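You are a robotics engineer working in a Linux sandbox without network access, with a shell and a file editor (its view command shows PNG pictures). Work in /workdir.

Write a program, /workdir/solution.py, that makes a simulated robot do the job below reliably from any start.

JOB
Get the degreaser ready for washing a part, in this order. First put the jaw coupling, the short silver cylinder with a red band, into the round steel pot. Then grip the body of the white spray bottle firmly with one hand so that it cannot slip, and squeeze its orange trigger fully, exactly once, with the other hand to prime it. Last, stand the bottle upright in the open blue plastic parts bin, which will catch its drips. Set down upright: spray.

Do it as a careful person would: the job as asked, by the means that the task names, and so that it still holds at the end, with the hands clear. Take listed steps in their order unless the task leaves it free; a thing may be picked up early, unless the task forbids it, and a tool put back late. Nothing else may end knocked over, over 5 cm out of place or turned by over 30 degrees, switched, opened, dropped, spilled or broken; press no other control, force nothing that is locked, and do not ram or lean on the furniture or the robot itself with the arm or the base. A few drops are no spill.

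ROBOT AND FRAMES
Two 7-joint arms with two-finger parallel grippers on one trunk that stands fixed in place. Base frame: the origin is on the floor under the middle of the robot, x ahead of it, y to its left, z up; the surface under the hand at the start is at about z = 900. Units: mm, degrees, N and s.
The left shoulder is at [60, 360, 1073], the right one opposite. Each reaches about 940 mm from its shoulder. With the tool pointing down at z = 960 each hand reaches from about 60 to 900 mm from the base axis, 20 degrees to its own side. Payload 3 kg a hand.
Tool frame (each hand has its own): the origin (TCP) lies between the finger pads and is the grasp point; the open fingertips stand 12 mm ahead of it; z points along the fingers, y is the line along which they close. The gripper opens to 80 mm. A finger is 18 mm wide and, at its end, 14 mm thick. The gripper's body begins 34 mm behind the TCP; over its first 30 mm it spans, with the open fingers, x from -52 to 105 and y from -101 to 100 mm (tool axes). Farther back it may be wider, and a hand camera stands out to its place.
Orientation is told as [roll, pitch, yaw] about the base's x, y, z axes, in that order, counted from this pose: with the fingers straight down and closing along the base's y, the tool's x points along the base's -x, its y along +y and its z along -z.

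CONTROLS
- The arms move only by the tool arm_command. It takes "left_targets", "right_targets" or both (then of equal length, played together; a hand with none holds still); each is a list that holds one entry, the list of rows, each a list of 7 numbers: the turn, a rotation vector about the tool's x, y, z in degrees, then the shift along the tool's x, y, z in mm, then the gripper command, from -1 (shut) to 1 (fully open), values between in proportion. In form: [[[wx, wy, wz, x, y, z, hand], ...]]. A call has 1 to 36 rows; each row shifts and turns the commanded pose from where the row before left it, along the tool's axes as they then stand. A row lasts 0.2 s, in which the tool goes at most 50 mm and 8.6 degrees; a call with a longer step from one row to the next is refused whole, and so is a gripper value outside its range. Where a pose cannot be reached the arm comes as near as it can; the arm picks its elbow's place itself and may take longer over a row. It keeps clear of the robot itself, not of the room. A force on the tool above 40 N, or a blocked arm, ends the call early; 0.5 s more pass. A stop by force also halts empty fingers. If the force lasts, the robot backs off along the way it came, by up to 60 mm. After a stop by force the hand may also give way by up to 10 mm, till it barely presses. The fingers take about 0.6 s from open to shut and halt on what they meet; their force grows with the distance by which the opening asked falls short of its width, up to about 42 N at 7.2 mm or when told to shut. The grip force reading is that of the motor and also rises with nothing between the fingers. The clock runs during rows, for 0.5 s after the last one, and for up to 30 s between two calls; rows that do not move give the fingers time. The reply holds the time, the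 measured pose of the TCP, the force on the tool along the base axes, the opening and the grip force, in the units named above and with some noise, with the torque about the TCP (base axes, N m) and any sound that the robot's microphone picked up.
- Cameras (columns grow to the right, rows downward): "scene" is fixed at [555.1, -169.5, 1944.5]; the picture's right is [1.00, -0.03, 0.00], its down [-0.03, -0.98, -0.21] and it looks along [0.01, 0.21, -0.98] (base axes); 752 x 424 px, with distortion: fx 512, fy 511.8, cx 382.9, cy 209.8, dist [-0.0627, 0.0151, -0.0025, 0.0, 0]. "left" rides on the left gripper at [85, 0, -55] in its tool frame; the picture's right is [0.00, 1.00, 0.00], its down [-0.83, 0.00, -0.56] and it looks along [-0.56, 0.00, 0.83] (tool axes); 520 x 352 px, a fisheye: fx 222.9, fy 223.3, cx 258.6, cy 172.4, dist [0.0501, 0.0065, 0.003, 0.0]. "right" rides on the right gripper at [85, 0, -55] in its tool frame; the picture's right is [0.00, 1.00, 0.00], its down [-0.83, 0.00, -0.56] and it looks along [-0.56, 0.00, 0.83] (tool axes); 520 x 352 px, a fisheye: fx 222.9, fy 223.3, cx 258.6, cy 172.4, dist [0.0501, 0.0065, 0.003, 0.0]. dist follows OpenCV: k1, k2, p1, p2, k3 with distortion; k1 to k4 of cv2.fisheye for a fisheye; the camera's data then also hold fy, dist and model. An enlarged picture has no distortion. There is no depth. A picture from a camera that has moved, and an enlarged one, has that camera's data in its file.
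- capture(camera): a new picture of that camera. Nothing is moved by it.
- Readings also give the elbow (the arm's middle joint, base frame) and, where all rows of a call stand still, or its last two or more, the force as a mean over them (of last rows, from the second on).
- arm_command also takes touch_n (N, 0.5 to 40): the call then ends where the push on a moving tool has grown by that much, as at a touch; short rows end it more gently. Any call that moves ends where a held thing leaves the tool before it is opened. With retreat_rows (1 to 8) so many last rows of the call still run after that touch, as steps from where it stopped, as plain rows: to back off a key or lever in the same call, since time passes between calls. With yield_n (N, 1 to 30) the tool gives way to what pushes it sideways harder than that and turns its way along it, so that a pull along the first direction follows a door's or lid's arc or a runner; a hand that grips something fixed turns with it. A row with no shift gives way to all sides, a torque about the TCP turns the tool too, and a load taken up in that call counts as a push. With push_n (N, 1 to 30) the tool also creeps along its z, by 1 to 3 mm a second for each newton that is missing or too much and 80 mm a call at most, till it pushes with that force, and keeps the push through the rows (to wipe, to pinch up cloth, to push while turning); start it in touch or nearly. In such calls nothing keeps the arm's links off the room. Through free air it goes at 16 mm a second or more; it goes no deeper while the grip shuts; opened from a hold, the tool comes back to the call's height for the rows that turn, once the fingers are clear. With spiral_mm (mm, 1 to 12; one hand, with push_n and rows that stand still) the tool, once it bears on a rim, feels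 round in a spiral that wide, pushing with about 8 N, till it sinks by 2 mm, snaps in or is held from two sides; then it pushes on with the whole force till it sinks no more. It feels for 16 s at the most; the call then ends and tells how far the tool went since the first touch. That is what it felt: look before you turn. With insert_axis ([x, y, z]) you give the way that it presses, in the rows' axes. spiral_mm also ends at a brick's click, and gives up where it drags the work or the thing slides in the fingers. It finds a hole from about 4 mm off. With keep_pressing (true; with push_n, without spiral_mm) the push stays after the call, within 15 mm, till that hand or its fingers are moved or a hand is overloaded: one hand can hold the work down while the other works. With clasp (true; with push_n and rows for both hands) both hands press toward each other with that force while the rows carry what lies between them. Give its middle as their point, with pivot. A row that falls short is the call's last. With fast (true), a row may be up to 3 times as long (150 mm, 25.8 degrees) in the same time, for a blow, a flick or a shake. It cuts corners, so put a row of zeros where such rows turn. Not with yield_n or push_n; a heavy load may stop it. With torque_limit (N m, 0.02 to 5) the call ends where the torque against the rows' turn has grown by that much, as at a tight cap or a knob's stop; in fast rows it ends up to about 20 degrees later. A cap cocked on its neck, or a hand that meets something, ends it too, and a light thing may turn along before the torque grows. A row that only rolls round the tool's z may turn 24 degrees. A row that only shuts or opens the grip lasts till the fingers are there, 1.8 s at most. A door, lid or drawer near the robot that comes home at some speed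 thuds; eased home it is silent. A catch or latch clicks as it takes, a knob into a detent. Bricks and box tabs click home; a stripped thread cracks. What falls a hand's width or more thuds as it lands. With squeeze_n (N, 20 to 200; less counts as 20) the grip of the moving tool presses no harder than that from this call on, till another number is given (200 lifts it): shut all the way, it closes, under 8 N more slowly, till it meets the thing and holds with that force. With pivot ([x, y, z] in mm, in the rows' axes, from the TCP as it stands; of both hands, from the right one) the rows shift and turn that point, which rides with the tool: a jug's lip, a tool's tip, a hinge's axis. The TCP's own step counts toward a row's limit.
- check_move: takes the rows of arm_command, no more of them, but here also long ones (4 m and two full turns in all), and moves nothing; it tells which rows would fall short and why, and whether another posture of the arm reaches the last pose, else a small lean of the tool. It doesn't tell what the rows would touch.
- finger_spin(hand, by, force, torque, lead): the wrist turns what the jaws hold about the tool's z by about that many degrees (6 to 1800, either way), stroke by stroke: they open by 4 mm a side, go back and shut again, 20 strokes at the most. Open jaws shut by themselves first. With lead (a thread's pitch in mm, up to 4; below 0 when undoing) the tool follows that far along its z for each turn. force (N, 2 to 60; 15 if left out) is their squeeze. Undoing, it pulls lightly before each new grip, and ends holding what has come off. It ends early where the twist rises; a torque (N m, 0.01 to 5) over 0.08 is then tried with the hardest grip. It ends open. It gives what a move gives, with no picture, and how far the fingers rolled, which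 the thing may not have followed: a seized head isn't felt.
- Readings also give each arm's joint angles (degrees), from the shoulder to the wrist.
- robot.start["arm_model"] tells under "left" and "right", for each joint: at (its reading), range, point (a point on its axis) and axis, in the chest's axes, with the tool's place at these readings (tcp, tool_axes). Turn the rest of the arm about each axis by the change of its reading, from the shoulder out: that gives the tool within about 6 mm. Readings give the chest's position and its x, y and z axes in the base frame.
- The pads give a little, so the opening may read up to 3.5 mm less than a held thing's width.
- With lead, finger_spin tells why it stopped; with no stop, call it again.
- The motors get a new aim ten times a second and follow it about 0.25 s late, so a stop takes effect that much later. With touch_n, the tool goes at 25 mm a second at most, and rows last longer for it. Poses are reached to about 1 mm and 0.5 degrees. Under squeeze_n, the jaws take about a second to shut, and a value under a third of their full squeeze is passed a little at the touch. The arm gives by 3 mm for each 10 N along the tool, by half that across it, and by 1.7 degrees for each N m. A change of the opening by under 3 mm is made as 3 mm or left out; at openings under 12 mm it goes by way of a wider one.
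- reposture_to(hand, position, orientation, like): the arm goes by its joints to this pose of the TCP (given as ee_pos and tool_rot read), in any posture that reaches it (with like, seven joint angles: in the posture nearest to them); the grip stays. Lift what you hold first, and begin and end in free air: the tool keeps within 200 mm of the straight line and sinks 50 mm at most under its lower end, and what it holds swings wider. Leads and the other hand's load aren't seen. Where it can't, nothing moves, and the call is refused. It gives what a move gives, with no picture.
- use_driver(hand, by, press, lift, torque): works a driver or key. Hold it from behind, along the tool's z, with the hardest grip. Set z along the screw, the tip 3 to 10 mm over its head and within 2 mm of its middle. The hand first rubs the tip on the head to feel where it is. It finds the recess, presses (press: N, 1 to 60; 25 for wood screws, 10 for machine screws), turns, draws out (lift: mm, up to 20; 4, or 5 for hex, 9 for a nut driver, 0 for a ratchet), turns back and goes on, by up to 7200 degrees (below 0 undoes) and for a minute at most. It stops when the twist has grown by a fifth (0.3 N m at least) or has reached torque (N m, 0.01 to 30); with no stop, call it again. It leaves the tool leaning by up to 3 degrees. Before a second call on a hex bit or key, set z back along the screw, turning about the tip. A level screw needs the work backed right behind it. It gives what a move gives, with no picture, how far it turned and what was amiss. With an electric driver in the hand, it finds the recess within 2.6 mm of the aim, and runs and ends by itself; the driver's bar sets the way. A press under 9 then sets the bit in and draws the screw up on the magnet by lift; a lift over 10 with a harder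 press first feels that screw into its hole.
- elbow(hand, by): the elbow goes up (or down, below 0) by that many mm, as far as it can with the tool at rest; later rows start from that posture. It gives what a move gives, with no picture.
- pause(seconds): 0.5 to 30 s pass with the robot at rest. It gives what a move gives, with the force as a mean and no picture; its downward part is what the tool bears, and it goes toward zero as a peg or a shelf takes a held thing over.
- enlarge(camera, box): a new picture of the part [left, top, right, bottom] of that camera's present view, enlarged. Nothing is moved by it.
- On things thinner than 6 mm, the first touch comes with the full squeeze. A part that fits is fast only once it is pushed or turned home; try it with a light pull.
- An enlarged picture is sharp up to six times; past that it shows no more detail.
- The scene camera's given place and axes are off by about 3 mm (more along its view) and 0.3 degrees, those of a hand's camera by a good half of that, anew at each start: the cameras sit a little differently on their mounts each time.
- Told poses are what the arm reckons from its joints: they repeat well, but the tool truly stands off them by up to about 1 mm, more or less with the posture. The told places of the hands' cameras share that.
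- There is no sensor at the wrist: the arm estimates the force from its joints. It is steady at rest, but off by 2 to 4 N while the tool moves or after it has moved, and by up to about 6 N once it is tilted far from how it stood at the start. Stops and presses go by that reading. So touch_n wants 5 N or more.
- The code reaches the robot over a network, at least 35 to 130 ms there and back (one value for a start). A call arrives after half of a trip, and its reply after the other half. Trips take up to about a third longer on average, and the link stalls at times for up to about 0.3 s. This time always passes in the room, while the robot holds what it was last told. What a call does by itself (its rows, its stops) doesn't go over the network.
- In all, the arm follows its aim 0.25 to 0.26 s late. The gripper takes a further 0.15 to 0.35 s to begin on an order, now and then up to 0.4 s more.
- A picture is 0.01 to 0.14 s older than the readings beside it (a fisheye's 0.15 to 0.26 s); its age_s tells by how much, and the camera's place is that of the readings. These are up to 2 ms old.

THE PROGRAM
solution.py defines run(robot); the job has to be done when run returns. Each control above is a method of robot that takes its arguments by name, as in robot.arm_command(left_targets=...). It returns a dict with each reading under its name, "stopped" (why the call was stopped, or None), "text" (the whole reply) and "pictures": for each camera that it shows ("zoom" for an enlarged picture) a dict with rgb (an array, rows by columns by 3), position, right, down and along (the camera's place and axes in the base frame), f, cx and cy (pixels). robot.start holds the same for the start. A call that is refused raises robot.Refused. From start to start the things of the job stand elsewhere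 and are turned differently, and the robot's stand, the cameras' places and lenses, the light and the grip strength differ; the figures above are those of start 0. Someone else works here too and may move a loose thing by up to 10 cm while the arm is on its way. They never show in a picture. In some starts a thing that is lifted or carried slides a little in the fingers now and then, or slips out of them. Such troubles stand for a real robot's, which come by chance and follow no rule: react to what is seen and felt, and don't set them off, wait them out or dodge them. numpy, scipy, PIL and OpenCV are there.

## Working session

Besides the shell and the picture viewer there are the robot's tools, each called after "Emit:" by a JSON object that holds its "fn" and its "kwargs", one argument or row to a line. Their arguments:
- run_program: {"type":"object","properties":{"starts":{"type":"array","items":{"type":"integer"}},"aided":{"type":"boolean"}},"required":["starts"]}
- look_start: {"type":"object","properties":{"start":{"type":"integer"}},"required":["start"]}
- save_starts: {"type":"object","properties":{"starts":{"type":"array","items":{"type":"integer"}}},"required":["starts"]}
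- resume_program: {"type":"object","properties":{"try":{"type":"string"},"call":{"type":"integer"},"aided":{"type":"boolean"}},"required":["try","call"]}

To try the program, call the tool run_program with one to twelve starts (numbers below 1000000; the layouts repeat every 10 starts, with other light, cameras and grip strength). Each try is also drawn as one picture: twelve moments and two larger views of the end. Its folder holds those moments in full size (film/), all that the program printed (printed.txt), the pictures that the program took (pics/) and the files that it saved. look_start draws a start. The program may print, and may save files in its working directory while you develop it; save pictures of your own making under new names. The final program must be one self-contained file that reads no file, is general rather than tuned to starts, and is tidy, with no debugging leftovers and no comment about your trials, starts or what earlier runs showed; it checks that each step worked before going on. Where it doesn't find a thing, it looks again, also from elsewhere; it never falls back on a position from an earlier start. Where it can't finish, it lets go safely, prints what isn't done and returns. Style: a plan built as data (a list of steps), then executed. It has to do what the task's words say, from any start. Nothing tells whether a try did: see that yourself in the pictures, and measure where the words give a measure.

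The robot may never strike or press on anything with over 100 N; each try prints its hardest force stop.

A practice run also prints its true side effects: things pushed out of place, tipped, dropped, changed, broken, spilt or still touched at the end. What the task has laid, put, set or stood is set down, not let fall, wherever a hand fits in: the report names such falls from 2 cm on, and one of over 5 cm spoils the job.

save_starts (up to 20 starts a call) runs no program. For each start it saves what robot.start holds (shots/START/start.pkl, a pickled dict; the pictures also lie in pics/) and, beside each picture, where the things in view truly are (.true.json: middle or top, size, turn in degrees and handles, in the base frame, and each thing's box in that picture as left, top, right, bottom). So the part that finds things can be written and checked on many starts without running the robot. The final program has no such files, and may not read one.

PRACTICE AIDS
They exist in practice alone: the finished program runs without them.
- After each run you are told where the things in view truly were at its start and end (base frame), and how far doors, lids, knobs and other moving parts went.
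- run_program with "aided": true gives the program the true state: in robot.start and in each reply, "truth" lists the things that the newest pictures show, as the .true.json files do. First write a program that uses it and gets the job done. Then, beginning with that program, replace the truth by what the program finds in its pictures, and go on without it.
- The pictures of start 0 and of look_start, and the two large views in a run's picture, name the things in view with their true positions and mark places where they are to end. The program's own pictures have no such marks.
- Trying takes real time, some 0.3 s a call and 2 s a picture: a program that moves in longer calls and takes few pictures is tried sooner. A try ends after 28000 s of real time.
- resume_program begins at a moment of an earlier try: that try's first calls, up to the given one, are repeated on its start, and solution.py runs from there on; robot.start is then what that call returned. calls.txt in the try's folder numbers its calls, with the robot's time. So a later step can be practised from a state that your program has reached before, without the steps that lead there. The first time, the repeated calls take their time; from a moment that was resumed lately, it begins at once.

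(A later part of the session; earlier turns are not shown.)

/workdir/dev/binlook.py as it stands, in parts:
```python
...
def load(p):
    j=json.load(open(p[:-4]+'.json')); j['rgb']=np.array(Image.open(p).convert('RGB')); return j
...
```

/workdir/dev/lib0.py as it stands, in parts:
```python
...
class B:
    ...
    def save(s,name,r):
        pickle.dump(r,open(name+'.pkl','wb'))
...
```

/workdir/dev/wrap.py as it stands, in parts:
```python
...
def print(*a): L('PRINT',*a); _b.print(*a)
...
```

```bash
cd /workdir; cat src/50_job.py
```

```text
# --------------------------------------------------------------------------------------------
# Doing the work
# --------------------------------------------------------------------------------------------

# Poses from which the left hand looks for what is missing; mirrored for the right
LOOKOUTS = [(520.0, 200.0, 1330.0, -20.0, 90.0), (640.0, 400.0, 1310.0, 10.0, 90.0)]
LOOK_FROM = {"coupling": (STANDOFF, 45.0), "bottle": (STANDOFF, 75.0, 45.0, 20.0)}  # on the way in
COUPLING_FLATS, COUPLING_SEATED = 38.0, 44.0  # held wider than the latter, it may twist out
FINGERS_IN_POT = 12.0  # how far the TCP gets below the rim, with the coupling held by its flats
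IN_POT = 35.0  # the coupling can only be this near the pot's middle by being in it
SLIDE_AT_MOST = 15.0  # how much lower than it was gripped a thing may hang
EASED = 31.0  # an opening that just frees the bottle's neck
FIRM, TOUCH, SET_DOWN = 12.0, 8.0, 10.0  # forces

# How a hand that has gone in gets out again: its opening, how far it draws back, and the height
# that it first comes down to
Exit = namedtuple("Exit", "opening back height", defaults=[STANDOFF, np.inf])


def within(value, limits):
    return limits[0] <= value <= limits[1]


class Job:
    """The robot's hands, what it knows of the bench, and its skills."""

    def __init__(self, robot):
        self.robot = robot
        self.hands = [Hand(robot, "left"), Hand(robot, "right")]
        self.hands[0].other, self.hands[1].other = self.hands[::-1]
        self.postures = deque(PARKED_POSTURES)
        self.bench = None
        self.potted = self.squeezed = self.primed = False
        self.exits = {}  # of the hands that have gone in to a thing, in the order of going in
        self.tried = []  # the grasps of the present action
        self.load = None  # the carry that is under way
        self.used_spots = {name: [] for name in CONTAINER}

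    # ---- Looking ----

    def view(self, camera):
        return View(self.robot.capture(camera=camera)["pictures"][camera])

    def all_views(self):
        self.hands[0].settle()
        return {camera: self.view(camera) for camera in ("scene", "left", "right")}

    def sharpen(self, name, matches, views):
        """Measure a thing again in enlarged pictures."""
        cameras, sharp = {view: camera for camera, view in views.items()}, []
        for view, _, place in (match for match in matches if match[0] in cameras):
            pixels = view.project(placed(THINGS[name].outline, place))
            middle, half = (pixels.min(0) + pixels.max(0)) / 2, 0.7 * np.ptp(pixels, axis=0).max()
            box = np.clip([middle - half, middle + half], 0, view.rgb.shape[1::-1]).astype(int)
            if np.ptp(box, axis=0).min() > 20:
                reply = self.robot.enlarge(camera=cameras[view], box=box.ravel().tolist())
                zoom = View(reply["pictures"]["zoom"], view.wood)
                _, place = THINGS[name].confirm(zoom, place)
                sharp.append((zoom, *THINGS[name].measure(zoom, place)))
        return [match for match in sharp if match[1] > FAINT] or matches

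    def survey(self):
        """Take both hands out of the way and find the things and the free room."""
        self.tried = []
        for hand in self.hands:
            self.park(hand)
        views = self.all_views()
        seen = list(views.values())
        wanted = [name for name in THINGS if name != "coupling" or not self.potted]
        found = {name: identify(name, seen) for name in wanted}
        if found["bottle"]:
            found["bottle"] = self.sharpen("bottle", found["bottle"], views)
        for lookout, hand in product(LOOKOUTS, self.hands):
            if not all(found.values()):
                hand.move(hand.on_own_side(lookout))
                hand.settle()
                seen.append(self.view(hand.name))
                hand.move(hand.parking)
                found = {name: matches or identify(name, seen) for name, matches in found.items()}
        missing = [name for name, matches in found.items() if not matches]
        if missing:
            raise Setback("not found: " + ", ".join(missing))
        places = {name: mean_place(matches) for name, matches in found.items()}
        if "coupling" in places and apart(places["coupling"], places["pot"]) < IN_POT:
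            self.potted = True
            del places["coupling"]
        self.bench = Bench.mapped(places, seen)

    def look_for_changes(self, *names):
        """Look round the things' last places without moving. Tells whether any has been moved."""
        views, moved = list(self.all_views().values()), False
        for name in names:
            last = self.bench.things[name]
            matches = identify(name, views, last)
            if matches and apart(mean_place(matches), last) > 20.0:
                self.bench.things[name], moved = mean_place(matches), True
        return moved

    def sight(self, hand, name):
        """A thing's place as the hand's camera shows it; None if it isn't near its last place."""
        hand.settle()
        view, thing, last = self.view(hand.name), THINGS[name], self.bench.things[name]
        if self.load is not None:
            held = held_place(hand.pose, self.load.grasp.grip)
            view.blank_out(placed(THINGS[self.load.thing].outline, held - [0.0, 0.0, 6.0, 0.0]))
        score, place = thing.measure(view, last)
        if score < FAINT:
            score, place = thing.measure(view, thing.confirm(view, last)[1])
        return place if score >= FAINT else None

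    def track(self, hand, name):
        """Measure a thing's place again. Tells whether it is still there."""
        place = self.sight(hand, name)
        if place is not None:
            self.bench.things[name] = place
        return place is not None

    # ---- Going about ----

    def obstacles(self, hand):
        return self.bench.beside(hand.other)

    def park(self, hand):
        start, goal = hand.pose, hand.parking
        if np.linalg.norm(goal - start) > 15.0:
            way = self.bench and hand.arm.route(hand.joints, start, goal, self.obstacles(hand))
            for pose in way or [at_height(start, max(start[2], goal[2])), goal]:
                hand.move(pose)
        hand.take_posture(self.postures[0])

    def reach_for(self, grasp, name, planned):
        """Bring open fingers round a thing, looking at it again and again on the way in."""
        hand, grip, overhead = grasp
        heading = grip_pose(planned, grip)[3]
        self.tried.append(grasp)

        def target():
            return raised(grip_pose(self.bench.things[name], grip, heading), -grip.dip)

        obstacles = self.obstacles(hand)
        moves = moves_in(raised(target(), grip.dip), overhead, obstacles, obstacles.without(name))
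        if np.isinf(hand.arm.trace(hand.joints, hand.pose, moves, MARGIN_AT_A_PINCH)[1][0]):
            raise DeadEnd(f"no clear way to the {name}")
        hand.open_to(grip.part.entry)
        hand.move(moves[0][0])
        for standoff in LOOK_FROM[name]:
            self.exits[hand] = Exit(grip.part.entry, STANDOFF - standoff)
            hand.move(backed(target(), standoff), LOADED if standoff == STANDOFF else SLOW)
            if not self.track(hand, name):
                raise Setback(f"the {name} is no longer where it was")
            if name == "bottle" and abs(wrap(self.bench.things[name][3] - planned[3])) > 15.0:
                raise Setback("the bottle has been turned")
        self.exits[hand] = Exit(grip.part.entry)
        if hand.feel(target(), TOUCH) > 4.0:
            raise Setback(f"touched something on the way to the {grip.part.name}")
        place = self.sight(hand, name)
        if place is not None and apart(place, self.bench.things[name]) > 12.0:
            raise Setback(f"the {name} has shifted")
        foot = self.bench.things[name][2]
        self.exits[hand] = Exit(grip.part.entry, height=foot + grip.part.exit_z)
        hand.move(raised(hand.pose, grip.dip), CREEP)

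    def withdraw(self):
        """Set down whatever is carried, let go, and draw the hands back, the last one first."""
        load, self.load = self.load, None
        if load is not None:
            hand = load.grasp.hand
            hand.settle()
            if hand.holds():
                hand.feel(raised(hand.pose, -300.0), SET_DOWN)
        while self.exits:
            hand, way = self.exits.popitem()
            if within(hand.pose[2] - way.height, (2.0, SLIDE_AT_MOST + 12.0)):
                hand.open_to(max(hand.width, EASED))
                hand.feel(backed(at_height(hand.pose, way.height), 5.0), 2 * TOUCH)
            hand.open_to(way.opening)
            hand.move(backed(hand.pose, way.back), SLOW)
            if self.exits:
                self.park(hand)

    # ---- Carrying ----

    def seat_coupling(self, hand):
        """While the coupling sits badly in the fingers, turn it on the spot and grip it afresh."""
        start, turns = hand.pose, np.array([40.0, -40.0, 25.0, -25.0, 12.0, -12.0])
        turned = start + np.outer(turns, [0, 0, 0, 1, 0])
        moves = [(turned, self.obstacles(hand).without("coupling"), None)]
        cost = hand.arm.trace(hand.joints, start, moves)[1] - abs(turns) / 5.0
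        for _ in range(4):
            if hand.width > COUPLING_SEATED and np.isfinite(cost.min()):
                hand.move(turned[np.argmin(cost)], LOADED)
                hand.open_to(76.0)
                hand.move(start, LOADED)
                hand.shut()

    def way_for(self, carry):
        """The carry, its target turned if need be, and its waypoints from here; or two Nones."""
        hand = carry.grasp.hand
        for margin, turn in product((0.0, MARGIN_AT_A_PINCH), (0.0, 20.0, -20.0)):
            turned = carry._replace(target=carry.target + [0.0, 0.0, 0.0, turn])
            way = way_over(turned, hand.joints, hand.pose, self.obstacles(hand), margin)
            if way is not None:
                return turned, way
        return None, None

    def lower(self, hand, goal):
        """Lower a held thing till it touches. If that isn't near the goal, raise it again.

        Tells whether it stays down.
        """
        start = hand.pose
        if hand.feel(goal, SET_DOWN) < SLIDE_AT_MOST + 8.0 or not hand.holds():
            return True
        hand.move(start, SLOW)
        return False

    def lower_into_pot(self, carry):
        """Centre the coupling over the pot by sight and lower it. Tells whether it stays down."""
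        hand, grip, _ = carry.grasp

        def over_pot(z):
            place = np.append(self.bench.things["pot"][:3], carry.target[3])
            return at_height(grip_pose(place, grip), z)

        rim, start = TABLE_Z + POT_HEIGHT, hand.pose
        for clearance in (18.0, 12.0):
            if not self.track(hand, "pot"):
                hand.move(at_height(hand.pose, start[2]), SLOW)
                return False
            hand.move(over_pot(rim + COUPLING_HEIGHT + clearance), SLOW)
        wider, lean = max(hand.width - COUPLING_FLATS, 0.0), 90.0 - grip.tilt
        return self.lower(hand, over_pot(rim - FINGERS_IN_POT + 0.9 * wider + lean / 6.0))

    def deliver(self, carry):
        """Stand the held thing on its target, also if that is moved. Tells whether it did."""
        hand, grip, _ = carry.grasp
        for _ in range(3):
            if carry.container is not None:
                middle = self.bench.things[carry.container][:2]
                carry = carry._replace(target=np.append(middle, carry.target[2:]))
            carry, way = self.way_for(carry)
            if way is None:
                return False
            for pose in way:
                hand.move(pose, SLOW if pose is way[0] else LOADED)
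            if not hand.holds():
                raise Setback(f"the {carry.thing} has slipped out")
            if carry.container == "pot":
                if self.lower_into_pot(carry):
                    return True
                self.look_for_changes("pot")
            elif carry.container is None or not self.look_for_changes("bin"):
                height = carry.target[2] + grip.part.exit_z
                self.exits[hand] = self.exits[hand]._replace(height=height)
                if self.lower(hand, raised(grip_pose(carry.target, grip), -8.0)):
                    return True
        return False

    def carry(self, carry):
        (hand, grip, _), name = carry.grasp, carry.thing
        self.reach_for(carry.grasp, name, carry.source)
        hand.shut()
        if name == "coupling":
            self.seat_coupling(hand)
        if not within(hand.width, grip.part.widths):
            raise Setback(f"the {grip.part.name} isn't between the fingers")
        source = np.append(self.bench.things[name][:3], carry.source[3])
        if self.way_for(carry)[1] is None:
            raise DeadEnd(f"no clear way on with the {name}")
        self.load = carry
        self.exits[hand] = self.exits[hand]._replace(opening=max(grip.part.loose, hand.width + 4.0))
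        if not self.deliver(carry):
            self.deliver(carry._replace(target=source, container=None))
            raise Setback(f"the {name} couldn't be set down where it was meant to go")
        if not hand.holds():
            raise Setback(f"the {name} has slipped out")
        self.load = None
        if carry.container is None:
            self.used_spots[name].append(carry.target)
        self.bench.things[name] = held_place(hand.pose, grip)
        self.bench.things[name][2] = carry.target[2]
        self.withdraw()
        if not self.track(hand, name):
            raise Setback(f"the {name} doesn't stand where it was set down")
        if carry.container == "pot" and self.track(hand, "pot"):
            self.potted = apart(self.bench.things["pot"], self.bench.things[name]) < IN_POT

    # ---- Priming ----

    def prime(self, way):
        holder, squeezer = way.hold.hand, way.squeeze.hand
        planned = self.bench.things["bottle"]
        self.reach_for(way.hold, "bottle", planned)
        if not within(holder.shut(), BODY.widths) or holder.squeeze < FIRM:
            raise Setback("the bottle's body isn't held firmly")
        self.reach_for(way.squeeze, "bottle", planned)
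        holder.settle()
        if not within(holder.width, BODY.widths) or holder.squeeze < FIRM:
            raise Setback("the bottle's body is no longer held firmly")
        middle = squeezer.pose
        drawn = way.squeeze.grip._replace(u=12.5)
        squeezer.move(grip_pose(self.bench.things["bottle"], drawn, middle[3]), CREEP)
        self.squeezed = True
        if squeezer.shut() > TRIGGER.widths[1]:
            squeezer.shut()
        self.primed = within(squeezer.width, TRIGGER.widths)
        self.squeezed = squeezer.width >= TRIGGER.widths[0]
        squeezer.open_to(WIDE_OPEN)
        squeezer.move(middle, CREEP)
        self.withdraw()
```

```bash
cd /workdir; python3 - <<'E'
from PIL import Image
import json
d='runs/047_start141/'
ims=[Image.open(d+'pics/'+n).convert('RGB') for n in ('067_right.png','074_right.png','083_right.png')]
W=sum(i.width for i in ims)
o=Image.new('RGB',(W,ims[0].height))
x=0
for i in ims:
    o.paste(i,(x,0)); x+=i.width
o.save('/tmp/p141.png')
for n in ('067_right','074_right','083_right'):
    j=json.load(open(d+'pics/'+n+'.json')); print(n,{k:j[k] for k in j if k in('position','along')})
E
cat src/30_hand.py
```

```text
067_right {'position': [598.9, -472.5, 1009.0], 'along': [0.5506, -0.142, -0.8226]}
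074_right {'position': [542.0, -154.5, 1119.8], 'along': [0.4846, 0.2748, -0.8304]}
083_right {'position': [539.4, -156.2, 1219.1], 'along': [0.4888, 0.2819, -0.8256]}
# --------------------------------------------------------------------------------------------
# Driving a hand
# --------------------------------------------------------------------------------------------

FAST, LOADED, SLOW, CREEP = 44.0, 26.0, 14.0, 4.0  # longest step of a row
WIDE_OPEN = 80.0
ROWS_PER_CALL = 36

PARKING = np.array([300.0, 430.0, 1290.0, 0.0, 90.0])  # of the left hand; mirrored for the right
PARKED_POSTURES = [[0.0, -52.3, -8.0, 129.0, -6.5, 103.0, -6.4],  # elbow up
                   [40.0, -62.0, -23.9, 127.2, -22.5, 111.0, 19.8],  # elbow out
                   [-40.0, -53.3, 11.5, 128.8, 9.5, 103.7, -30.8]]  # elbow in


class Setback(Exception):
    """A step went otherwise than planned. The job goes on from a new look at the bench."""

    blame = 1  # how much it counts against the grips that were tried


class DeadEnd(Setback):
    """A setback that would come again with the same grip."""

    blame = 3


class Hand:
    """One arm with its gripper."""

    def __init__(self, robot, name):
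        start = robot.start
        self.robot, self.name, self.reading = robot, name, start
        self.side = 1.0 if name == "left" else -1.0
        self.arm = Arm(start["arm_model"][name], start["chest position"], start["chest axes"],
                       self.side)
        self.parking = self.on_own_side(PARKING)
        self.other = None
        self.grip_order = 1.0
        self.rough_heading = 0.0  # tells which way round the wrist is wound
        self.blame = Counter()  # for each grip, since the last action that worked

    def on_own_side(self, left_pose):
        return left_pose * np.array([1.0, self.side, 1.0, self.side, 1.0])

    def _read(self, what):
        return np.array(self.reading[f"{self.name}_{what}"], float)

    @property
    def joints(self):
        return np.radians(self._read("joint angles"))

    @property
    def width(self):
        return float(self._read("grip_width"))

    @property
    def squeeze(self):
        return float(self._read("grasp_force"))

    @property
    def axes(self):
        turn = Rotation.from_euler("xyz", self._read("tool_rot"), degrees=True).as_matrix()
        return turn * [-1.0, 1.0, -1.0]

    @property
    def pose(self):
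        _, y, z = self.axes.T
        heading = wrap(np.degrees(np.arctan2(-y[0], y[1])), self.rough_heading)
        tilt = wrap(np.degrees(np.arctan2(-z[2], z @ unit(heading))), 90.0)
        return poses(self._read("ee_pos"), heading, tilt)

    def _send(self, rows, **options):
        """Play rows; gives the reason if they were stopped."""
        rows = [[*map(float, row), self.grip_order] for row in rows]
        for first in range(0, len(rows), ROWS_PER_CALL):
            targets = {f"{self.name}_targets": [rows[first:first + ROWS_PER_CALL]]}
            self.reading = self.robot.arm_command(**targets, **options)
            if self.reading["stopped"]:
                return self.reading["stopped"]
        return None

    def _rows(self, goal, step):
        """Rows along the straight way to a pose, eased in and out."""
        start, axes = self.pose, self.axes
        self.rough_heading = (start[3] + goal[3]) / 2
        span = max(np.linalg.norm((goal - start)[:3]), 6.0 * np.linalg.norm((goal - start)[3:]))
        count = int(np.pi / 2 * span / step) + 1
        rows, at = [], start
        for share in np.sin(np.pi / 2 * np.arange(1, count + 1) / count) ** 2:
            pose = start + share * (goal - start)
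            turned = tool_axes(pose[3], pose[4])
            rows.append([*Rotation.from_matrix(axes.T @ turned).as_rotvec(degrees=True),
                         *(pose - at)[:3] @ axes])
            at, axes = pose, turned
        return rows

    def move(self, goal, step=FAST):
        """Go straight to a pose through free air."""
        if np.linalg.norm(goal - self.pose) < 0.8:
            return
        stopped = self._send(self._rows(goal, step))
        if stopped:
            raise Setback(f"the {self.name} hand was {stopped}")
        if np.linalg.norm(goal - self.pose) > 12.0:
            raise Setback(f"the {self.name} hand fell short of a pose")

    def feel(self, goal, force):
        """Go gently toward a pose till something is touched. Gives the distance that is left.

        The force is only estimated, so a touch counts when it comes twice at the same place.
        """
        left = np.inf
        for _ in range(5):
            stopped = self._send(self._rows(goal, CREEP), touch_n=force)
            before, left = left, float(np.linalg.norm((goal - self.pose)[:3]))
            if not stopped or before - left < 2.0:
                break
        return left

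    def take_posture(self, joints):
        """Bring the parked arm into a posture; its own drifts from move to move."""
        if abs(np.degrees(self.joints) - joints).max() > 1.5:
            with suppress(self.robot.Refused):
                self.reading = self.robot.reposture_to(
                    hand=self.name, position=self.parking[:3].tolist(), orientation=[0, 0, 0],
                    like=joints)

    def open_to(self, width):
        self.grip_order = float(np.clip(2.0 * width / WIDE_OPEN - 1.0, -1.0, 1.0))
        for _ in range(3):
            if abs(self.width - width) < 1.0:
                break
            self._send(np.zeros((3, 6)))

    def shut(self):
        """Shut the fingers with full force. Gives the width of what they hold."""
        self.grip_order = -1.0
        if self._send(np.zeros((6, 6))):
            self._send(np.zeros((4, 6)))
        return self.width

    def holds(self):
        return self.grip_order == -1.0 and self.width > 6.0

    def settle(self):
        self.reading = self.robot.pause(seconds=0.5)
```

View /tmp/p141.png

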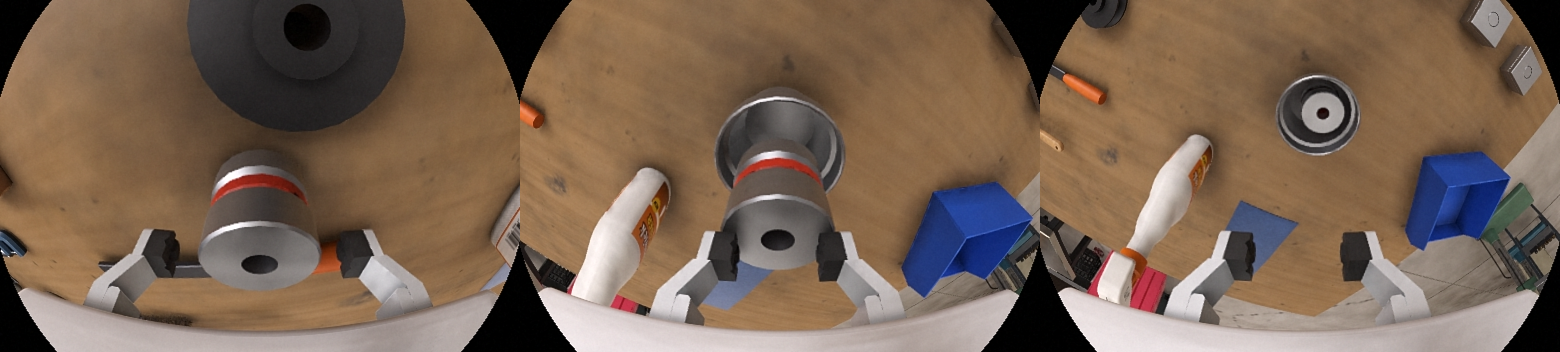

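```bash
cd /workdir; cat > solution.py <<'E'
def run(robot):
    s = robot.start
    print({k: s[k] for k in s if k.startswith(("right_ee", "right_tool", "right_grip", "right_grasp", "right_force", "left_grip", "left_grasp", "left_ee", "stopped", "time"))})
    print(s["text"][-300:])
E
cut -c1-60 runs/047_start142/calls.txt | sed -n 1,150p | awk '{printf "%s:%s:%s  ", $1,$2,substr($4,1,4)}'; echo; ls runs/047_start142/pics | grep png | sed -n 1,75p | tr '\n' ' '; sed -n 1,60p src/40_planner.py
```

```text
1:1.4:arm_  2:4.4:arm_  3:5.7:arm_  4:9.1:arm_  5:10.0:repo  6:11.2:paus  7:11.3:capt  8:11.4:capt  9:11.6:capt  10:18.9:enla  11:19.4:enla  12:20.1:enla  13:27.6:arm_  14:28.5:arm_  15:29.8:paus  16:29.9:capt  17:32.2:arm_  18:33.4:paus  19:33.5:capt  20:35.9:arm_  21:37.0:paus  22:37.2:capt  23:37.3:capt  24:37.5:capt  25:45.2:arm_  26:46.4:arm_  27:49.6:arm_  28:50.8:paus  29:51.0:capt  30:51.1:capt  31:51.3:capt  32:58.6:enla  33:59.0:enla  34:59.7:enla  35:66.6:arm_  36:69.3:arm_  37:70.4:paus  38:70.5:capt  39:72.8:arm_  40:73.9:paus  41:74.1:capt  42:78.4:arm_  43:79.5:paus  44:79.7:capt  45:82.2:arm_  46:85.8:arm_  47:87.4:arm_  48:91.1:arm_  49:93.7:arm_  50:96.5:arm_  51:97.7:paus  52:99.5:arm_  53:102.8:arm_  54:103.9:paus  55:104.0:capt  56:104.2:capt  57:104.4:capt  58:113.0:arm_  59:114.0:arm_  60:116.2:arm_  61:117.4:paus  62:117.5:capt  63:117.6:capt  64:117.8:capt  65:124.4:enla  66:124.9:enla  67:129.3:arm_  68:133.6:arm_  69:136.0:arm_  70:137.2:paus  71:137.3:capt  72:139.6:arm_  73:140.7:paus  74:140.8:capt  75:145.1:arm_  76:146.2:paus  77:146.4:capt  78:148.9:arm_  79:152.6:arm_  80:155.8:arm_  81:158.3:arm_  82:159.4:paus  83:161.1:arm_  84:164.3:arm_  85:165.4:paus  86:165.6:capt  87:165.7:capt  88:166.0:capt  89:173.0:arm_  90:175.8:arm_  91:177.7:arm_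  92:178.7:repo  93:179.8:paus  94:180.0:capt  95:180.1:capt  96:180.3:capt  97:186.4:enla  98:186.8:enla  99:192.0:arm_  100:194.7:arm_  101:195.8:paus  102:195.9:capt  103:198.2:arm_  104:199.4:paus  105:199.5:capt  106:203.8:arm_  107:205.0:paus  108:205.1:capt  109:207.8:arm_  110:211.5:arm_  111:212.4:arm_  112:213.2:arm_  113:215.4:arm_  114:216.6:paus  115:218.2:arm_  116:221.4:arm_  117:222.6:paus  118:222.7:capt  119:222.9:capt  120:223.0:capt  121:227.4:arm_  122:229.5:arm_  123:230.4:arm_  124:231.2:repo  125:232.4:paus  126:232.5:capt  127:232.7:capt  128:232.8:capt  129:238.4:enla  130:238.9:enla  131:241.8:arm_  132:245.2:arm_  133:247.9:arm_  134:249.0:paus  135:249.2:capt  136:251.4:arm_  137:252.6:paus  138:252.7:capt  139:257.0:arm_  140:258.2:paus  141:258.4:capt  142:261.1:arm_  143:264.8:arm_  144:268.2:arm_  145:269.4:paus  146:269.5:capt  147:270.7:arm_  148:271.9:paus  149:272.1:capt  150:273.0:arm_  
000_left.png 000_right.png 000_scene.png 009_scene.png 010_left.png 011_right.png 012_zoom.png 014_zoom.png 015_zoom.png 020_left.png 024_left.png 027_scene.png 028_left.png 029_right.png 036_scene.png 037_left.png 038_right.png 039_zoom.png 041_zoom.png 042_zoom.png 047_right.png 051_right.png 055_right.png 070_scene.png 071_left.png 072_right.png 078_scene.png 079_left.png 080_right.png 081_zoom.png 083_zoom.png 089_right.png 093_right.png 096_right.png 107_scene.png 108_left.png 109_right.png 116_scene.png 117_left.png 118_right.png 119_zoom.png 120_zoom.png 125_left.png 128_left.png 132_left.png 143_scene.png 144_left.png 145_right.png 151_scene.png 152_left.png 153_right.png 154_zoom.png 155_zoom.png 161_left.png 164_left.png 168_left.png 173_left.png 177_left.png 183_left.png 186_left.png 192_scene.png 193_left.png 194_right.png 195_zoom.png 196_zoom.png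 202_right.png 205_right.png 208_right.png 211_right.png 214_right.png 221_left.png 224_left.png 227_left.png 231_left.png 234_left.png # --------------------------------------------------------------------------------------------
# Choosing hands, grips and places
# --------------------------------------------------------------------------------------------

# A part that is gripped: the openings with which the fingers go round it and let go of it, the
# openings that they read when they hold it, and the height above the thing's foot that they come
# down to before they open wide, so as not to catch on the bottle's trigger
Part = namedtuple("Part", "name entry loose widths exit_z", defaults=[np.inf])
HUB = Part("coupling", WIDE_OPEN, 42.0, (33.0, 58.0))
NECK = Part("bottle's neck", 64.0, 64.0, (8.0, 26.0), exit_z=185.0)
BODY = Part("bottle's body", WIDE_OPEN, WIDE_OPEN, (46.0, 62.0))
TRIGGER = Part("fully drawn trigger", WIDE_OPEN, WIDE_OPEN, (42.0, 53.5))

# A point in the thing's frame, the hand's heading against the thing's yaw, its tilt, how far the
# pads' middle goes beyond the point, how much lower the fingers go in, and a cost for a grip that
# is less sure
Grip = namedtuple("Grip", "part u z turn tilt beyond dip cost", defaults=[0.0, 0.0, 0.0])
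# The bottle is carried with level fingers that close round its neck, under the collar, so that it
# can neither swing nor slide out. From the sides they have to pass under the trigger.
CARRYING_GRIPS = {
    "coupling": [Grip(HUB, 0, 51, 0, 90), Grip(HUB, 0, 52, 0, 75, cost=5.0)],
    "bottle": [Grip(NECK, 0, 197, 180 + turn, 180, beyond=20, cost=cost)
               for turn, cost in ((-27, 0.0), (27, 0.0), (0, 2.0))]
              + [Grip(NECK, 0, 189, 180 + side * turn, 180, beyond=20, dip=6, cost=cost)
                 for side in (-1, 1) for turn, cost in ((60, 2.0), (88, 2.0), (104, 12.0))],
}
BODY_GRIP = Grip(BODY, -27, 98, 0, 30)
TRIGGER_GRIPS = [Grip(TRIGGER, 15.5, 205.5, side * 90, 15) for side in (-1, 1)]

# The actions. A hand comes to its standoff straight from its parking pose, or from overhead.
Grasp = namedtuple("Grasp", "hand grip overhead")
Carry = namedtuple("Carry", "thing grasp source target container")
Prime = namedtuple("Prime", "hold squeeze")

CONTAINER = {"coupling": "pot", "bottle": "bin"}
LIFTS = {"coupling": (105.0, 300.0), "bottle": (32.0, 70.0, 116.0)}
STANDOFF = 110.0  # from where a hand goes straight in
PAD_MIDDLE = 3.0  # ahead of the TCP
MIDDLE_HEADING = 45.0  # of those that a wrist can turn to
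ASKEW = 7.0  # by how much a bottle that is set down may be turned from what was meant
CARRY_COST = 12.0
# More room and slack than the least: asked of the next action, of later ones, and of one under way
MARGIN_NOW, MARGIN_LATER, MARGIN_AT_A_PINCH = 3.0, 7.0, -2.5


def grip_pose(place, grip, heading=None):
    """The hand's pose for a grip on a thing at the place; a given heading replaces the grip's."""
    if heading is None:
        heading = wrap(place[..., 3] + grip.turn, MIDDLE_HEADING)
    fingers = tool_axes(heading, np.full_like(heading, grip.tilt))[..., 2]
    pads = place[..., :3] + grip.u * unit(place[..., 3]) + [0.0, 0.0, grip.z]
    return poses(pads + (grip.beyond - PAD_MIDDLE) * fingers, heading, grip.tilt)


def held_place(pose, grip):
    """The place of a thing that a hand at this pose holds."""
    place = np.array([0.0, 0.0, 0.0, wrap(pose[3] - grip.turn)])
    place[:3] = (pose - grip_pose(place, grip))[:3]
    return place
```

Emit:
{"fn": "resume_program", "kwargs": {
  "try": "047_start141",
  "call": 56
}}

```text
start 141: the program ran to its end; ended at 94 s after 0 calls; force stops 0; side effects: coupling is still touched; picture: runs/048_start141/film.png
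truly, at the start (base frame, mm): jaw coupling middle [690.0, -462.0, 928.0], turned 85.0 degrees; oil pot middle [616.0, -112.0, 940.0], turned -19.0 degrees; degreaser spray middle [796.0, -220.0, 1035.0], turned 179.0 degrees; degreaser spray trigger middle [833.0, -221.0, 1125.0], turned to -0.0 degrees (shut 0.0, open 20.0); blue parts bin top [626.0, 244.0, 904.0], turned 126.0 degrees; blue parts bin middle [626.0, 244.0, 945.0], turned 126.0 degrees; sponge middle [370.0, -270.0, 916.0]; belt pulley middle [600.0, -456.0, 915.0], turned -93.0 degrees; housing blank middle [350.0, 170.0, 915.0], turned -93.0 degrees; bow shackle middle [470.0, -556.0, 910.0], turned -86.0 degrees
truly, at the end (base frame, mm): jaw coupling middle [680.0, -493.0, 1038.0], turned 76.0 degrees; oil pot middle [616.0, -112.0, 940.0], turned -19.0 degrees; degreaser spray middle [796.0, -220.0, 1035.0], turned 179.0 degrees; degreaser spray trigger middle [833.0, -221.0, 1125.0], turned to -0.0 degrees (shut 0.0, open 20.0); blue parts bin top [626.0, 244.0, 904.0], turned 126.0 degrees; hand file middle [750.0, -550.0, 911.0], turned -93.0 degrees; belt pulley middle [600.0, -456.0, 915.0], turned -93.0 degrees; bow shackle middle [470.0, -556.0, 910.0], turned -86.0 degrees; sanding block middle [570.0, -750.0, 915.0], turned 0.0 degrees; wire brush middle [900.0, -650.0, 920.0], turned -90.0 degrees; bow shackle middle [350.0, -556.0, 910.0], turned -93.0 degrees; sponge middle [370.0, -270.0, 916.0]; micrometer middle [694.0, -898.0, 908.0], turned -93.0 degrees
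truly, parts that move: degreaser spray trigger turns from 0 (shut) to 20 (open) degrees: -0 at the start, -0 to -0 on the way, -0 at the end
{'stopped': None, 'time_s': 93.9, 'left_ee_pos': [300.2, 430.1, 1289.5], 'left_grip_width': 80.0, 'left_grasp_force': 0.1, 'right_ee_pos': [681.7, -493.2, 1065.0], 'right_tool_rot': [0.2, -0.5, -14.6], 'right_force': [-0.6, -1.8, -6.1], 'right_grip_width': 37.9, 'right_grasp_force': 33.9}
ight_grasp_force: 33.9
right_joint angles: [-2.2, 15.4, -11.1, 99.5, 3.4, 64.9, 0.3]
right_elbow: [221.1, -382.0, 1356.0]
right joints allow a turn about the tool's z of: [120.0, -210.0]
chest position: [0.1, -0.3, 1073.0]
chest axes: [[1.0, 0.0, -0.0001], [0.0, 1.0, 0.0001], [0.0001, -0.0001, 1.0]]
```

Emit:
{"fn": "resume_program", "kwargs": {
  "try": "047_start141",
  "call": 58
}}

```text
start 141: the program ran to its end; ended at 100 s after 0 calls; force stops 0; side effects: coupling is still touched; picture: runs/049_start141/film.png
truly, at the start (base frame, mm): jaw coupling middle [690.0, -462.0, 928.0], turned 85.0 degrees; oil pot middle [616.0, -112.0, 940.0], turned -19.0 degrees; degreaser spray middle [796.0, -220.0, 1035.0], turned 179.0 degrees; degreaser spray trigger middle [833.0, -221.0, 1125.0], turned to -0.0 degrees (shut 0.0, open 20.0); blue parts bin top [626.0, 244.0, 904.0], turned 126.0 degrees; blue parts bin middle [626.0, 244.0, 945.0], turned 126.0 degrees; sponge middle [370.0, -270.0, 916.0]; belt pulley middle [600.0, -456.0, 915.0], turned -93.0 degrees; housing blank middle [350.0, 170.0, 915.0], turned -93.0 degrees; bow shackle middle [470.0, -556.0, 910.0], turned -86.0 degrees
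truly, at the end (base frame, mm): jaw coupling middle [614.0, -114.0, 1034.0], turned 119.0 degrees; oil pot middle [616.0, -112.0, 940.0], turned -19.0 degrees; degreaser spray middle [796.0, -220.0, 1035.0], turned 179.0 degrees; degreaser spray trigger middle [833.0, -221.0, 1125.0], turned to -0.0 degrees (shut 0.0, open 20.0); blue parts bin top [626.0, 244.0, 904.0], turned 126.0 degrees; housing blank middle [350.0, -70.0, 915.0], turned -79.0 degrees; sponge middle [370.0, -270.0, 916.0]; housing blank middle [350.0, 50.0, 915.0], turned -86.0 degrees; belt pulley middle [600.0, -456.0, 915.0], turned -93.0 degrees; blue parts bin middle [626.0, 244.0, 945.0], turned 126.0 degrees; shop rag middle [970.0, -44.0, 901.0], its own corners [[839.0, 16.0, 901.0], [839.0, 13.0, 903.0], [1099.0, 12.0, 903.0], [1100.0, 14.0, 901.0]], 52% lying open; housing blank middle [350.0, 170.0, 915.0], turned -93.0 degrees; hand file middle [750.0, -550.0, 911.0], turned -93.0 degrees
truly, parts that move: degreaser spray trigger turns from 0 (shut) to 20 (open) degrees: -0 at the start, -0 to -0 on the way, -0 at the end
{'stopped': None, 'time_s': 100.3, 'left_ee_pos': [300.1, 430.2, 1289.5], 'left_grip_width': 80.0, 'left_grasp_force': 0.0, 'right_ee_pos': [615.9, -112.4, 1063.7], 'right_tool_rot': [-0.2, 0.3, 29.5], 'right_force': [0.9, -3.7, -5.8], 'right_grip_width': 37.8, 'right_grasp_force': 33.8}
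, -5.86]
right_wrist_torque: [0.42, 0.0, 0.02]
right_grip_width: 37.8
right_grasp_force: 33.8
right_joint angles: [17.2, 11.0, 7.4, 105.5, -1.8, 63.9, -4.3]
right_elbow: [191.1, -308.1, 1368.1]
chest position: [0.1, -0.2, 1073.0]
chest axes: [[1.0, 0.0, -0.0001], [0.0, 1.0, 0.0], [0.0001, 0.0, 1.0]]
```

```bash
cd /workdir; ./build.sh; cmp solution.py solution_final_v3.py && echo restored; cat build.sh; ls dev; sed -n 1,80p dev/log*.py 2>/dev/null; sed -n 60,400p src/40_planner.py
```

```text
1529 solution.py
restored
#!/bin/bash
# build.sh [dev]
cd /workdir; cat src/*.py > solution.py; [ "$1" = dev ] && cat dev/wrap.py >> solution.py; python -m py_compile solution.py; wc -l solution.py
binlook.py
cage.py
col.py
e1.py
e2.py
e3.py
e4.py
e5.py
grips.py
kin0.py
lib0.py
pp.py
quiet.py
rect.py
release_stub.py
replay.py
scores.py
setdown.py
sheet.py
show.py
slips.py
t_arms.py
t_balls.py
t_base.py
t_bin.py
t_close.py
t_coarse.py
t_coup.py
t_cover.py
t_level.py
t_map.py
t_plan.py
t_pot.py
t_rand.py
tracks.py
trk.py
util.py
wrap.py


def load_balls(name, grip):
    """Balls that cover a gripped thing, in the tool's axes."""
    pose, balls = grip_pose(np.zeros(4), grip), LOAD_BALLS[name]
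    return np.column_stack([(balls[:, :3] - pose[:3]) @ tool_axes(pose[3], pose[4]), balls[:, 3]])


def turned_about(points, yaws):
    """Places at each of the points with each of the yaws."""
    return np.array([(*point[:3], yaw) for point in points for yaw in yaws], float).reshape(-1, 4)


def places_inside(name, container):
    """The ways in which a thing may stand in its container."""
    if name == "coupling":
        return turned_about([container[:3] + [0, 0, POT_FLOOR]], range(-120, 121, 15))
    yaws = [container[3] + end + skew for end in (0, 180) for skew in range(-24, 25, 12)]
    return turned_about([container[:3] + [0, 0, BIN_FLOOR]], yaws)


def moves_in(target, overhead, outer, inner):
    """The moves to a pose, with what they must keep clear of before and after the standoff."""
    before = backed(target, STANDOFF)
    return [(raised(before, overhead), outer, None), (before, outer, None), (target, inner, None)]


def way_over(carry, joints, start, bench, margin=0.0):
    """Waypoints that take a held thing over its target, no higher than need be; or None.

    Where the arm can't lift it that high on the spot, it climbs on the way.
    """
    (hand, grip, _), bench = carry.grasp, bench.without(carry.thing)
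    load, down = load_balls(carry.thing, grip), grip_pose(carry.target, grip)
    inside = bench.without("pot") if carry.container == "pot" else bench
    lifts = LIFTS[carry.thing]
    for lift, at_once in [(lift, np.inf) for lift in lifts] + [(lifts[-1], lifts[0])]:
        over = raised(down, lift)
        up = raised(start, min(over[2] - start[2], at_once))
        lifted, cost = hand.arm.trace(joints, start, [(up, bench, None)], margin)
        hanging = on_tool(load, over[None, :3], tool_axes(over[None, 3], over[None, 4]))
        if np.isfinite(cost[0]) and bench.gap(hanging, table=False)[0] > MIN_GAP + margin:
            then = [(down, inside, None), (backed(down, STANDOFF), inside, None)]
            way = hand.arm.route(lifted, up, over, bench, load, then, margin)
            if way is not None:
                return [up, *way]
    return None


def workable(carry, bench):
    """Whether a whole carry can be made by its parked hand."""
    hand, grip, overhead = carry.grasp
    target, bench = grip_pose(carry.source, grip), bench.beside(hand.other)
    moves = moves_in(target, overhead, bench, bench.without(carry.thing))
    joints, cost = hand.arm.trace(hand.joints, hand.pose, moves)
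    return np.isfinite(cost[0]) and way_over(carry, joints, target, bench, MARGIN_NOW) is not None


def reach(hand, grip, name, places, bench, margin, inner=None, lift=0.0):
    """The ways in which a parked hand gets to grip a thing at the places, and can lift it.

    Gives for each way the number of the place, the overhead, the joints at the end and a cost.
    """
    targets = grip_pose(places, grip)
    offset = targets[:, :3] - hand.arm.shoulder
    outward = np.degrees(np.arctan2(offset[:, 1], offset[:, 0])) + 180.0 * (grip.tilt > 90)
    likely = np.flatnonzero((abs(wrap(targets[:, 3] - outward)) < 110.0)
                            & (np.linalg.norm(offset, axis=1) < 1000.0))
    overheads = [OVERHEAD] if margin >= MARGIN_LATER else [OVERHEAD, 0.0]
    number, overhead = np.tile(likely, len(overheads)), np.repeat(overheads, len(likely))
    outer = bench.with_thing(name, places[:, None]).cases(number)
    inner = (inner or bench).cases(number)
    moves = moves_in(targets[number], overhead, outer, inner)
    moves.append((raised(targets[number], lift), inner, None))
    joints, cost = hand.arm.trace(hand.joints, hand.pose, moves, margin)
    cost += np.where(overhead > 0, 0.0, 1.0) + (grip.cost + hand.blame[grip] ** 3) / 2
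    found = np.isfinite(cost)
    return number[found], overhead[found], joints[found], cost[found]


class Relay:
    """The carries that can bring a thing from where it is into its container.

    The places are the thing's present one, free spots on the bench (if asked for) and the goals.
    A spot where the thing has been stood before isn't taken again.
    """

    def __init__(self, name, job, bench, over_spots):
        self.name, self.hands, self.bench = name, job.hands, bench.without(name)
        now, round_thing = bench.things[name], name == "coupling"
        self.sources = turned_about([now], range(-120, 121, 15) if round_thing else [now[3]])
        spots = plane_grid((480, 860), (-330, 340), TABLE_Z, 45.0).reshape(-1, 3)
        self.spots = turned_about(spots[(self.bench.floor_room(spots) > 80.0) & over_spots],
                                  range(-90, 91, 45) if round_thing else range(-180, 180, 20))
        for used in job.used_spots[name]:
            turned = abs(wrap(self.spots[:, 3] - used[3]))
            self.spots = self.spots[(apart(self.spots, used) > 50.0) | (turned > 10.0)]
        self.goals = places_inside(name, bench.things[CONTAINER[name]])
        self.places = np.vstack([self.sources, self.spots, self.goals])
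        number = np.arange(len(self.places))
        self.is_source = number < len(self.sources)
        self.is_goal = number >= len(self.sources) + len(self.spots)
        self.links = [self._links(*way) for way in product(job.hands, CARRYING_GRIPS[name])]

    def _links(self, hand, grip):
        """The places that a hand can serve with a grip, and the cost of each carry between them."""
        name, bench, lifts = self.name, self.bench.beside(hand.other), LIFTS[self.name]
        inside, rim = (bench.without("pot"), lifts[0]) if name == "coupling" else (bench, lifts[-1])
        ways = [reach(hand, grip, name, self.sources, bench, MARGIN_NOW, lift=lifts[0]),
                reach(hand, grip, name, self.spots, bench, MARGIN_LATER, lift=lifts[0]),
                reach(hand, grip, name, self.goals, bench, MARGIN_NOW, inside, rim)]
        ways[1][0][:] += len(self.sources)
        ways[2][0][:] += len(self.sources) + len(self.spots)
        served, overhead, joints, cost = map(np.concatenate, zip(*ways))
        costs = CARRY_COST + cost[:, None] + cost + 0.5 * cdist(joints, joints, "cityblock")
        costs[cdist(joints, joints, "chebyshev") > 2.4] = np.inf
        return hand, grip, served, overhead, costs

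    def spread(self, ending):
        """The cost from each place on, given the cost of ending up at each."""
        ahead = ending.copy()
        for _ in range(3):
            for _, _, served, _, costs in self.links:
                np.minimum.at(ahead, served, (costs + ahead[served]).min(1, initial=np.inf))
        return ahead

    def to_container(self):
        return self.spread(np.where(self.is_goal, 0.0, np.inf))

    def first_carries(self, ahead):
        """The carries from the present place that leave least to do, each with the whole cost."""
        options = []
        for (hand, grip, served, overhead, costs), last in product(self.links, (True, False)):
            ends = ~self.is_source[served] & (self.is_goal[served] == last)
            total = np.where(self.is_source[served, None] & ends, costs + ahead[served], np.inf)
            for best in np.argsort(total, axis=None)[:3]:
                i, j = np.unravel_index(best, total.shape)
                carry = Carry(self.name, Grasp(hand, grip, overhead[i]), self.places[served[i]],
                              self.places[served[j]], CONTAINER[self.name] if last else None)
                options.append((total[i, j], carry))
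        return options

    def primings(self, places, margin):
        """For each of the places, the cost of priming the bottle there, and the way to do it."""
        least, ways = np.full(len(places), np.inf), [None] * len(places)
        for holder, squeezer in (self.hands, self.hands[::-1]):
            held, overhead, joints, cost = reach(holder, BODY_GRIP, "bottle", places,
                                                 self.bench.beside(squeezer), margin)
            balls = holder.arm.balls(joints)
            balls[:, -len(HAND_BALLS):, 3] -= margin  # the room between the two hands never varies
            bench = self.bench.with_arm(balls)
            for grip in TRIGGER_GRIPS:
                squeezes = reach(squeezer, grip, "bottle", places[held], bench, margin)
                for i, over, _, more in zip(*squeezes):
                    if cost[i] + more < least[held[i]]:
                        least[held[i]] = cost[i] + more
                        ways[held[i]] = Prime(Grasp(holder, BODY_GRIP, overhead[i]),
                                              Grasp(squeezer, grip, over))
        return least, ways

    def to_container_primed(self):
        """The cost from each free spot on, for a bottle that has yet to be primed.

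        A spot is good if the priming still works with the bottle turned a little either way.
        """
        served = np.unique(np.concatenate([link[2] for link in self.links]))
        spots, margin = served[~(self.is_source | self.is_goal)[served]], MARGIN_NOW + 1.0
        cost = np.full(len(self.places), np.inf)
        cost[spots] = self.primings(self.places[spots], margin)[0]
        good = np.isfinite(cost)
        for turn in (-ASKEW, ASKEW):
            askew = self.primings(self.places[good] + [0, 0, 0, turn], margin)[0]
            cost[good] += 1.3 * CARRY_COST * np.isinf(askew)
        ahead = self.spread(cost + np.minimum(self.to_container(), 10 * CARRY_COST))
        return np.where(self.is_goal, np.inf, ahead)
```

```bash
cd /workdir; cat src/60_plan.py; cat src/00_head.py; grep -n "COUPLING\|POT_" src/10_vision.py src/20_arm.py
```

```text
# --------------------------------------------------------------------------------------------
# The plan
# --------------------------------------------------------------------------------------------

def best_carry(bench, options, at_most=np.inf):
    """The cheapest of the (cost, carry) options that can be made in full; or None."""
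    options = sorted(options, key=lambda option: option[0])
    fair = (carry for cost, carry in options if cost < at_most)
    return next((carry for carry in fair if workable(carry, bench)), None)


def carry_to_container(name, job, bench):
    """A carry straight into the container if there is a fair one, else the first of several."""
    for over_spots, at_most in ((False, 3.3 * CARRY_COST), (True, np.inf)):
        relay = Relay(name, job, bench, over_spots)
        carry = best_carry(bench, relay.first_carries(relay.to_container()), at_most)
        if carry is not None:
            return carry
    return None


def next_for_coupling(job):
    """Carry the coupling on; where the bottle is in the way, that is stood aside first."""
    bench = job.bench
    carry = carry_to_container("coupling", job, bench)
    if carry is None and carry_to_container("coupling", job, bench.without("bottle")) is not None:
        relay = Relay("bottle", job, bench, over_spots=True)
        room = np.minimum(apart(relay.places, bench.things["coupling"]),
                          apart(relay.places, bench.things["pot"]))
        ahead = relay.to_container_primed() + 4 * CARRY_COST * ramp(room, 280.0, 130.0)
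        carry = best_carry(bench, relay.first_carries(ahead))
    return carry


def next_for_priming(job):
    """Prime the bottle where it stands, or first stand it where both hands get at it with ease."""
    if job.squeezed:
        raise Setback("the trigger didn't go fully home, and may not be squeezed again")
    relay = Relay("bottle", job, job.bench, over_spots=False)
    (cost,), (priming,) = relay.primings(relay.sources, MARGIN_NOW)
    if cost < 2.5 * CARRY_COST:
        return priming
    relay = Relay("bottle", job, job.bench, over_spots=True)
    return best_carry(job.bench, relay.first_carries(relay.to_container_primed())) or priming


def next_for_bin(job):
    return carry_to_container("bottle", job, job.bench)


def bottle_in_bin(job):
    bottle, parts_bin = job.bench.things["bottle"], job.bench.things["bin"]
    offset = bottle[:3] - parts_bin[:3]
    return (abs(offset @ unit(parts_bin[3])) < BIN_HALF_LENGTH - 35.0
            and abs(offset @ unit(parts_bin[3] + 90.0)) < BIN_HALF_WIDTH - 25.0)


Step = namedtuple("Step", "aim is_done next_action")

PLAN = [
    Step("put the jaw coupling into the pot", lambda job: job.potted, next_for_coupling),
    Step("hold the bottle and squeeze its trigger once", lambda job: job.primed, next_for_priming),
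    Step("stand the bottle in the bin", bottle_in_bin, next_for_bin),
]
SKILLS = {Carry: Job.carry, Prime: Job.prime}
MOST_TRIES = 12  # actions for one step, with those that fail


def recover(job, setback):
    """Let go of everything and note what has moved, so that the hands can leave safely."""
    print("Setback:", setback)
    for hand, grip, _ in job.tried:
        hand.blame[grip] += getattr(setback, "blame", 1)
    try:
        job.withdraw()
        if job.bench is not None:
            job.look_for_changes(*job.bench.things)
    except (Setback, job.robot.Refused) as trouble:
        print("While letting go:", trouble)


def run(robot):
    job, steps, tries = Job(robot), list(PLAN), 0
    while tries <= MOST_TRIES:
        try:
            job.survey()
            while steps and steps[0].is_done(job):
                print("Done:", steps.pop(0).aim)
                tries = 0
            if not steps or tries == MOST_TRIES:
                break
            action = steps[0].next_action(job)
            if action is None:
                job.postures.rotate()
                raise Setback("found no way to reach the things from this posture")
            SKILLS[type(action)](job, action)
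            for hand in job.hands:
                hand.blame.clear()
        except (Setback, robot.Refused) as setback:
            recover(job, setback)
        tries += 1
    for step in steps:
        print("Not done:", step.aim)
"""Get the degreaser ready for washing a part.

The jaw coupling goes into the steel pot; one hand grips the spray bottle's body while the other
squeezes its trigger once; then the bottle is stood in the blue bin.

Units are mm, degrees and N, in the robot's base frame.
A hand pose is (x, y, z, heading, tilt): the fingers point along `heading`, `tilt` below level, and
close along a level line. Past a tilt of 90 they point backward, with the hand's camera on top.
A thing's place is (x, y, z of its foot, yaw); the bottle's yaw is the way its nozzle points.
"""
from collections import Counter, deque, namedtuple
from contextlib import suppress
from itertools import product

import cv2
import numpy as np
from scipy.ndimage import map_coordinates
from scipy.spatial.distance import cdist
from scipy.spatial.transform import Rotation

# --------------------------------------------------------------------------------------------
# The bench and the things on it
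# --------------------------------------------------------------------------------------------

TABLE_Z = 900.0
BENCH_X, BENCH_Y = (300.0, 1060.0), (-720.0, 560.0)  # the part of the bench that is searched

COUPLING_RADIUS, COUPLING_HEIGHT = 26.0, 56.0
POT_RADIUS, POT_HEIGHT = 48.5, 80.0
BIN_HALF_LENGTH, BIN_HALF_WIDTH, BIN_HEIGHT = 100.0, 70.0, 90.0
POT_FLOOR, BIN_FLOOR = 6.0, 4.0  # above the bench


def unit(angle):
    """Level unit vectors at the given angles."""
    a = np.radians(angle)
    return np.stack([np.cos(a), np.sin(a), np.zeros_like(a)], -1)


def wrap(angle, near=0.0):
    """The same angle, within half a turn of `near`."""
    return (angle - near + 180.0) % 360.0 - 180.0 + near


def apart(a, b):
    """Level distance between places."""
    return np.linalg.norm(np.asarray(a)[..., :2] - np.asarray(b)[..., :2], axis=-1)


def placed(points, place):
    """Points given in a thing's own frame, in the base frame."""
    return points @ np.array([unit(place[3]), unit(place[3] + 90.0), [0, 0, 1]]) + place[:3]


def tool_axes(heading, tilt):
    """The tool's x, y and z axes as matrix columns."""
    t = np.radians(tilt)[..., None]
    ahead, up = unit(heading), np.array([0.0, 0.0, 1.0])
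    return np.stack([-ahead * np.sin(t) - up * np.cos(t), unit(heading + 90.0),
                     ahead * np.cos(t) - up * np.sin(t)], -1)


def poses(xyz, heading, tilt):
    """Hand poses from positions and angles that broadcast against each other."""
    xyz = np.asarray(xyz, float)
    return np.stack(np.broadcast_arrays(xyz[..., 0], xyz[..., 1], xyz[..., 2], heading, tilt), -1)


def raised(pose, by):
    """The pose lifted by a height, or by each of several."""
    return pose + np.multiply.outer(by, [0.0, 0.0, 1.0, 0.0, 0.0])


def at_height(pose, z):
    return raised(pose, z - pose[2])


def backed(pose, by):
    """The pose drawn back along its fingers, or straight up where these point steeply down."""
    heading, tilt = pose[..., 3], pose[..., 4]
    fingers = tool_axes(heading, np.where(abs(tilt - 90.0) < 30.0, 90.0, tilt))[..., 2]
    return poses(pose[..., :3] - by * fingers, heading, tilt)


src/10_vision.py:376:    "coupling": RoundThing(COUPLING_RADIUS, COUPLING_HEIGHT, coupling_likeness),
src/10_vision.py:377:    "pot": RoundThing(POT_RADIUS, POT_HEIGHT, pot_likeness),
src/20_arm.py:12:    "coupling": [(0, 0, 0, COUPLING_RADIUS, 0, COUPLING_HEIGHT)],
src/20_arm.py:13:    "pot": [(0, 0, 0, POT_RADIUS, 0, POT_HEIGHT)],
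```

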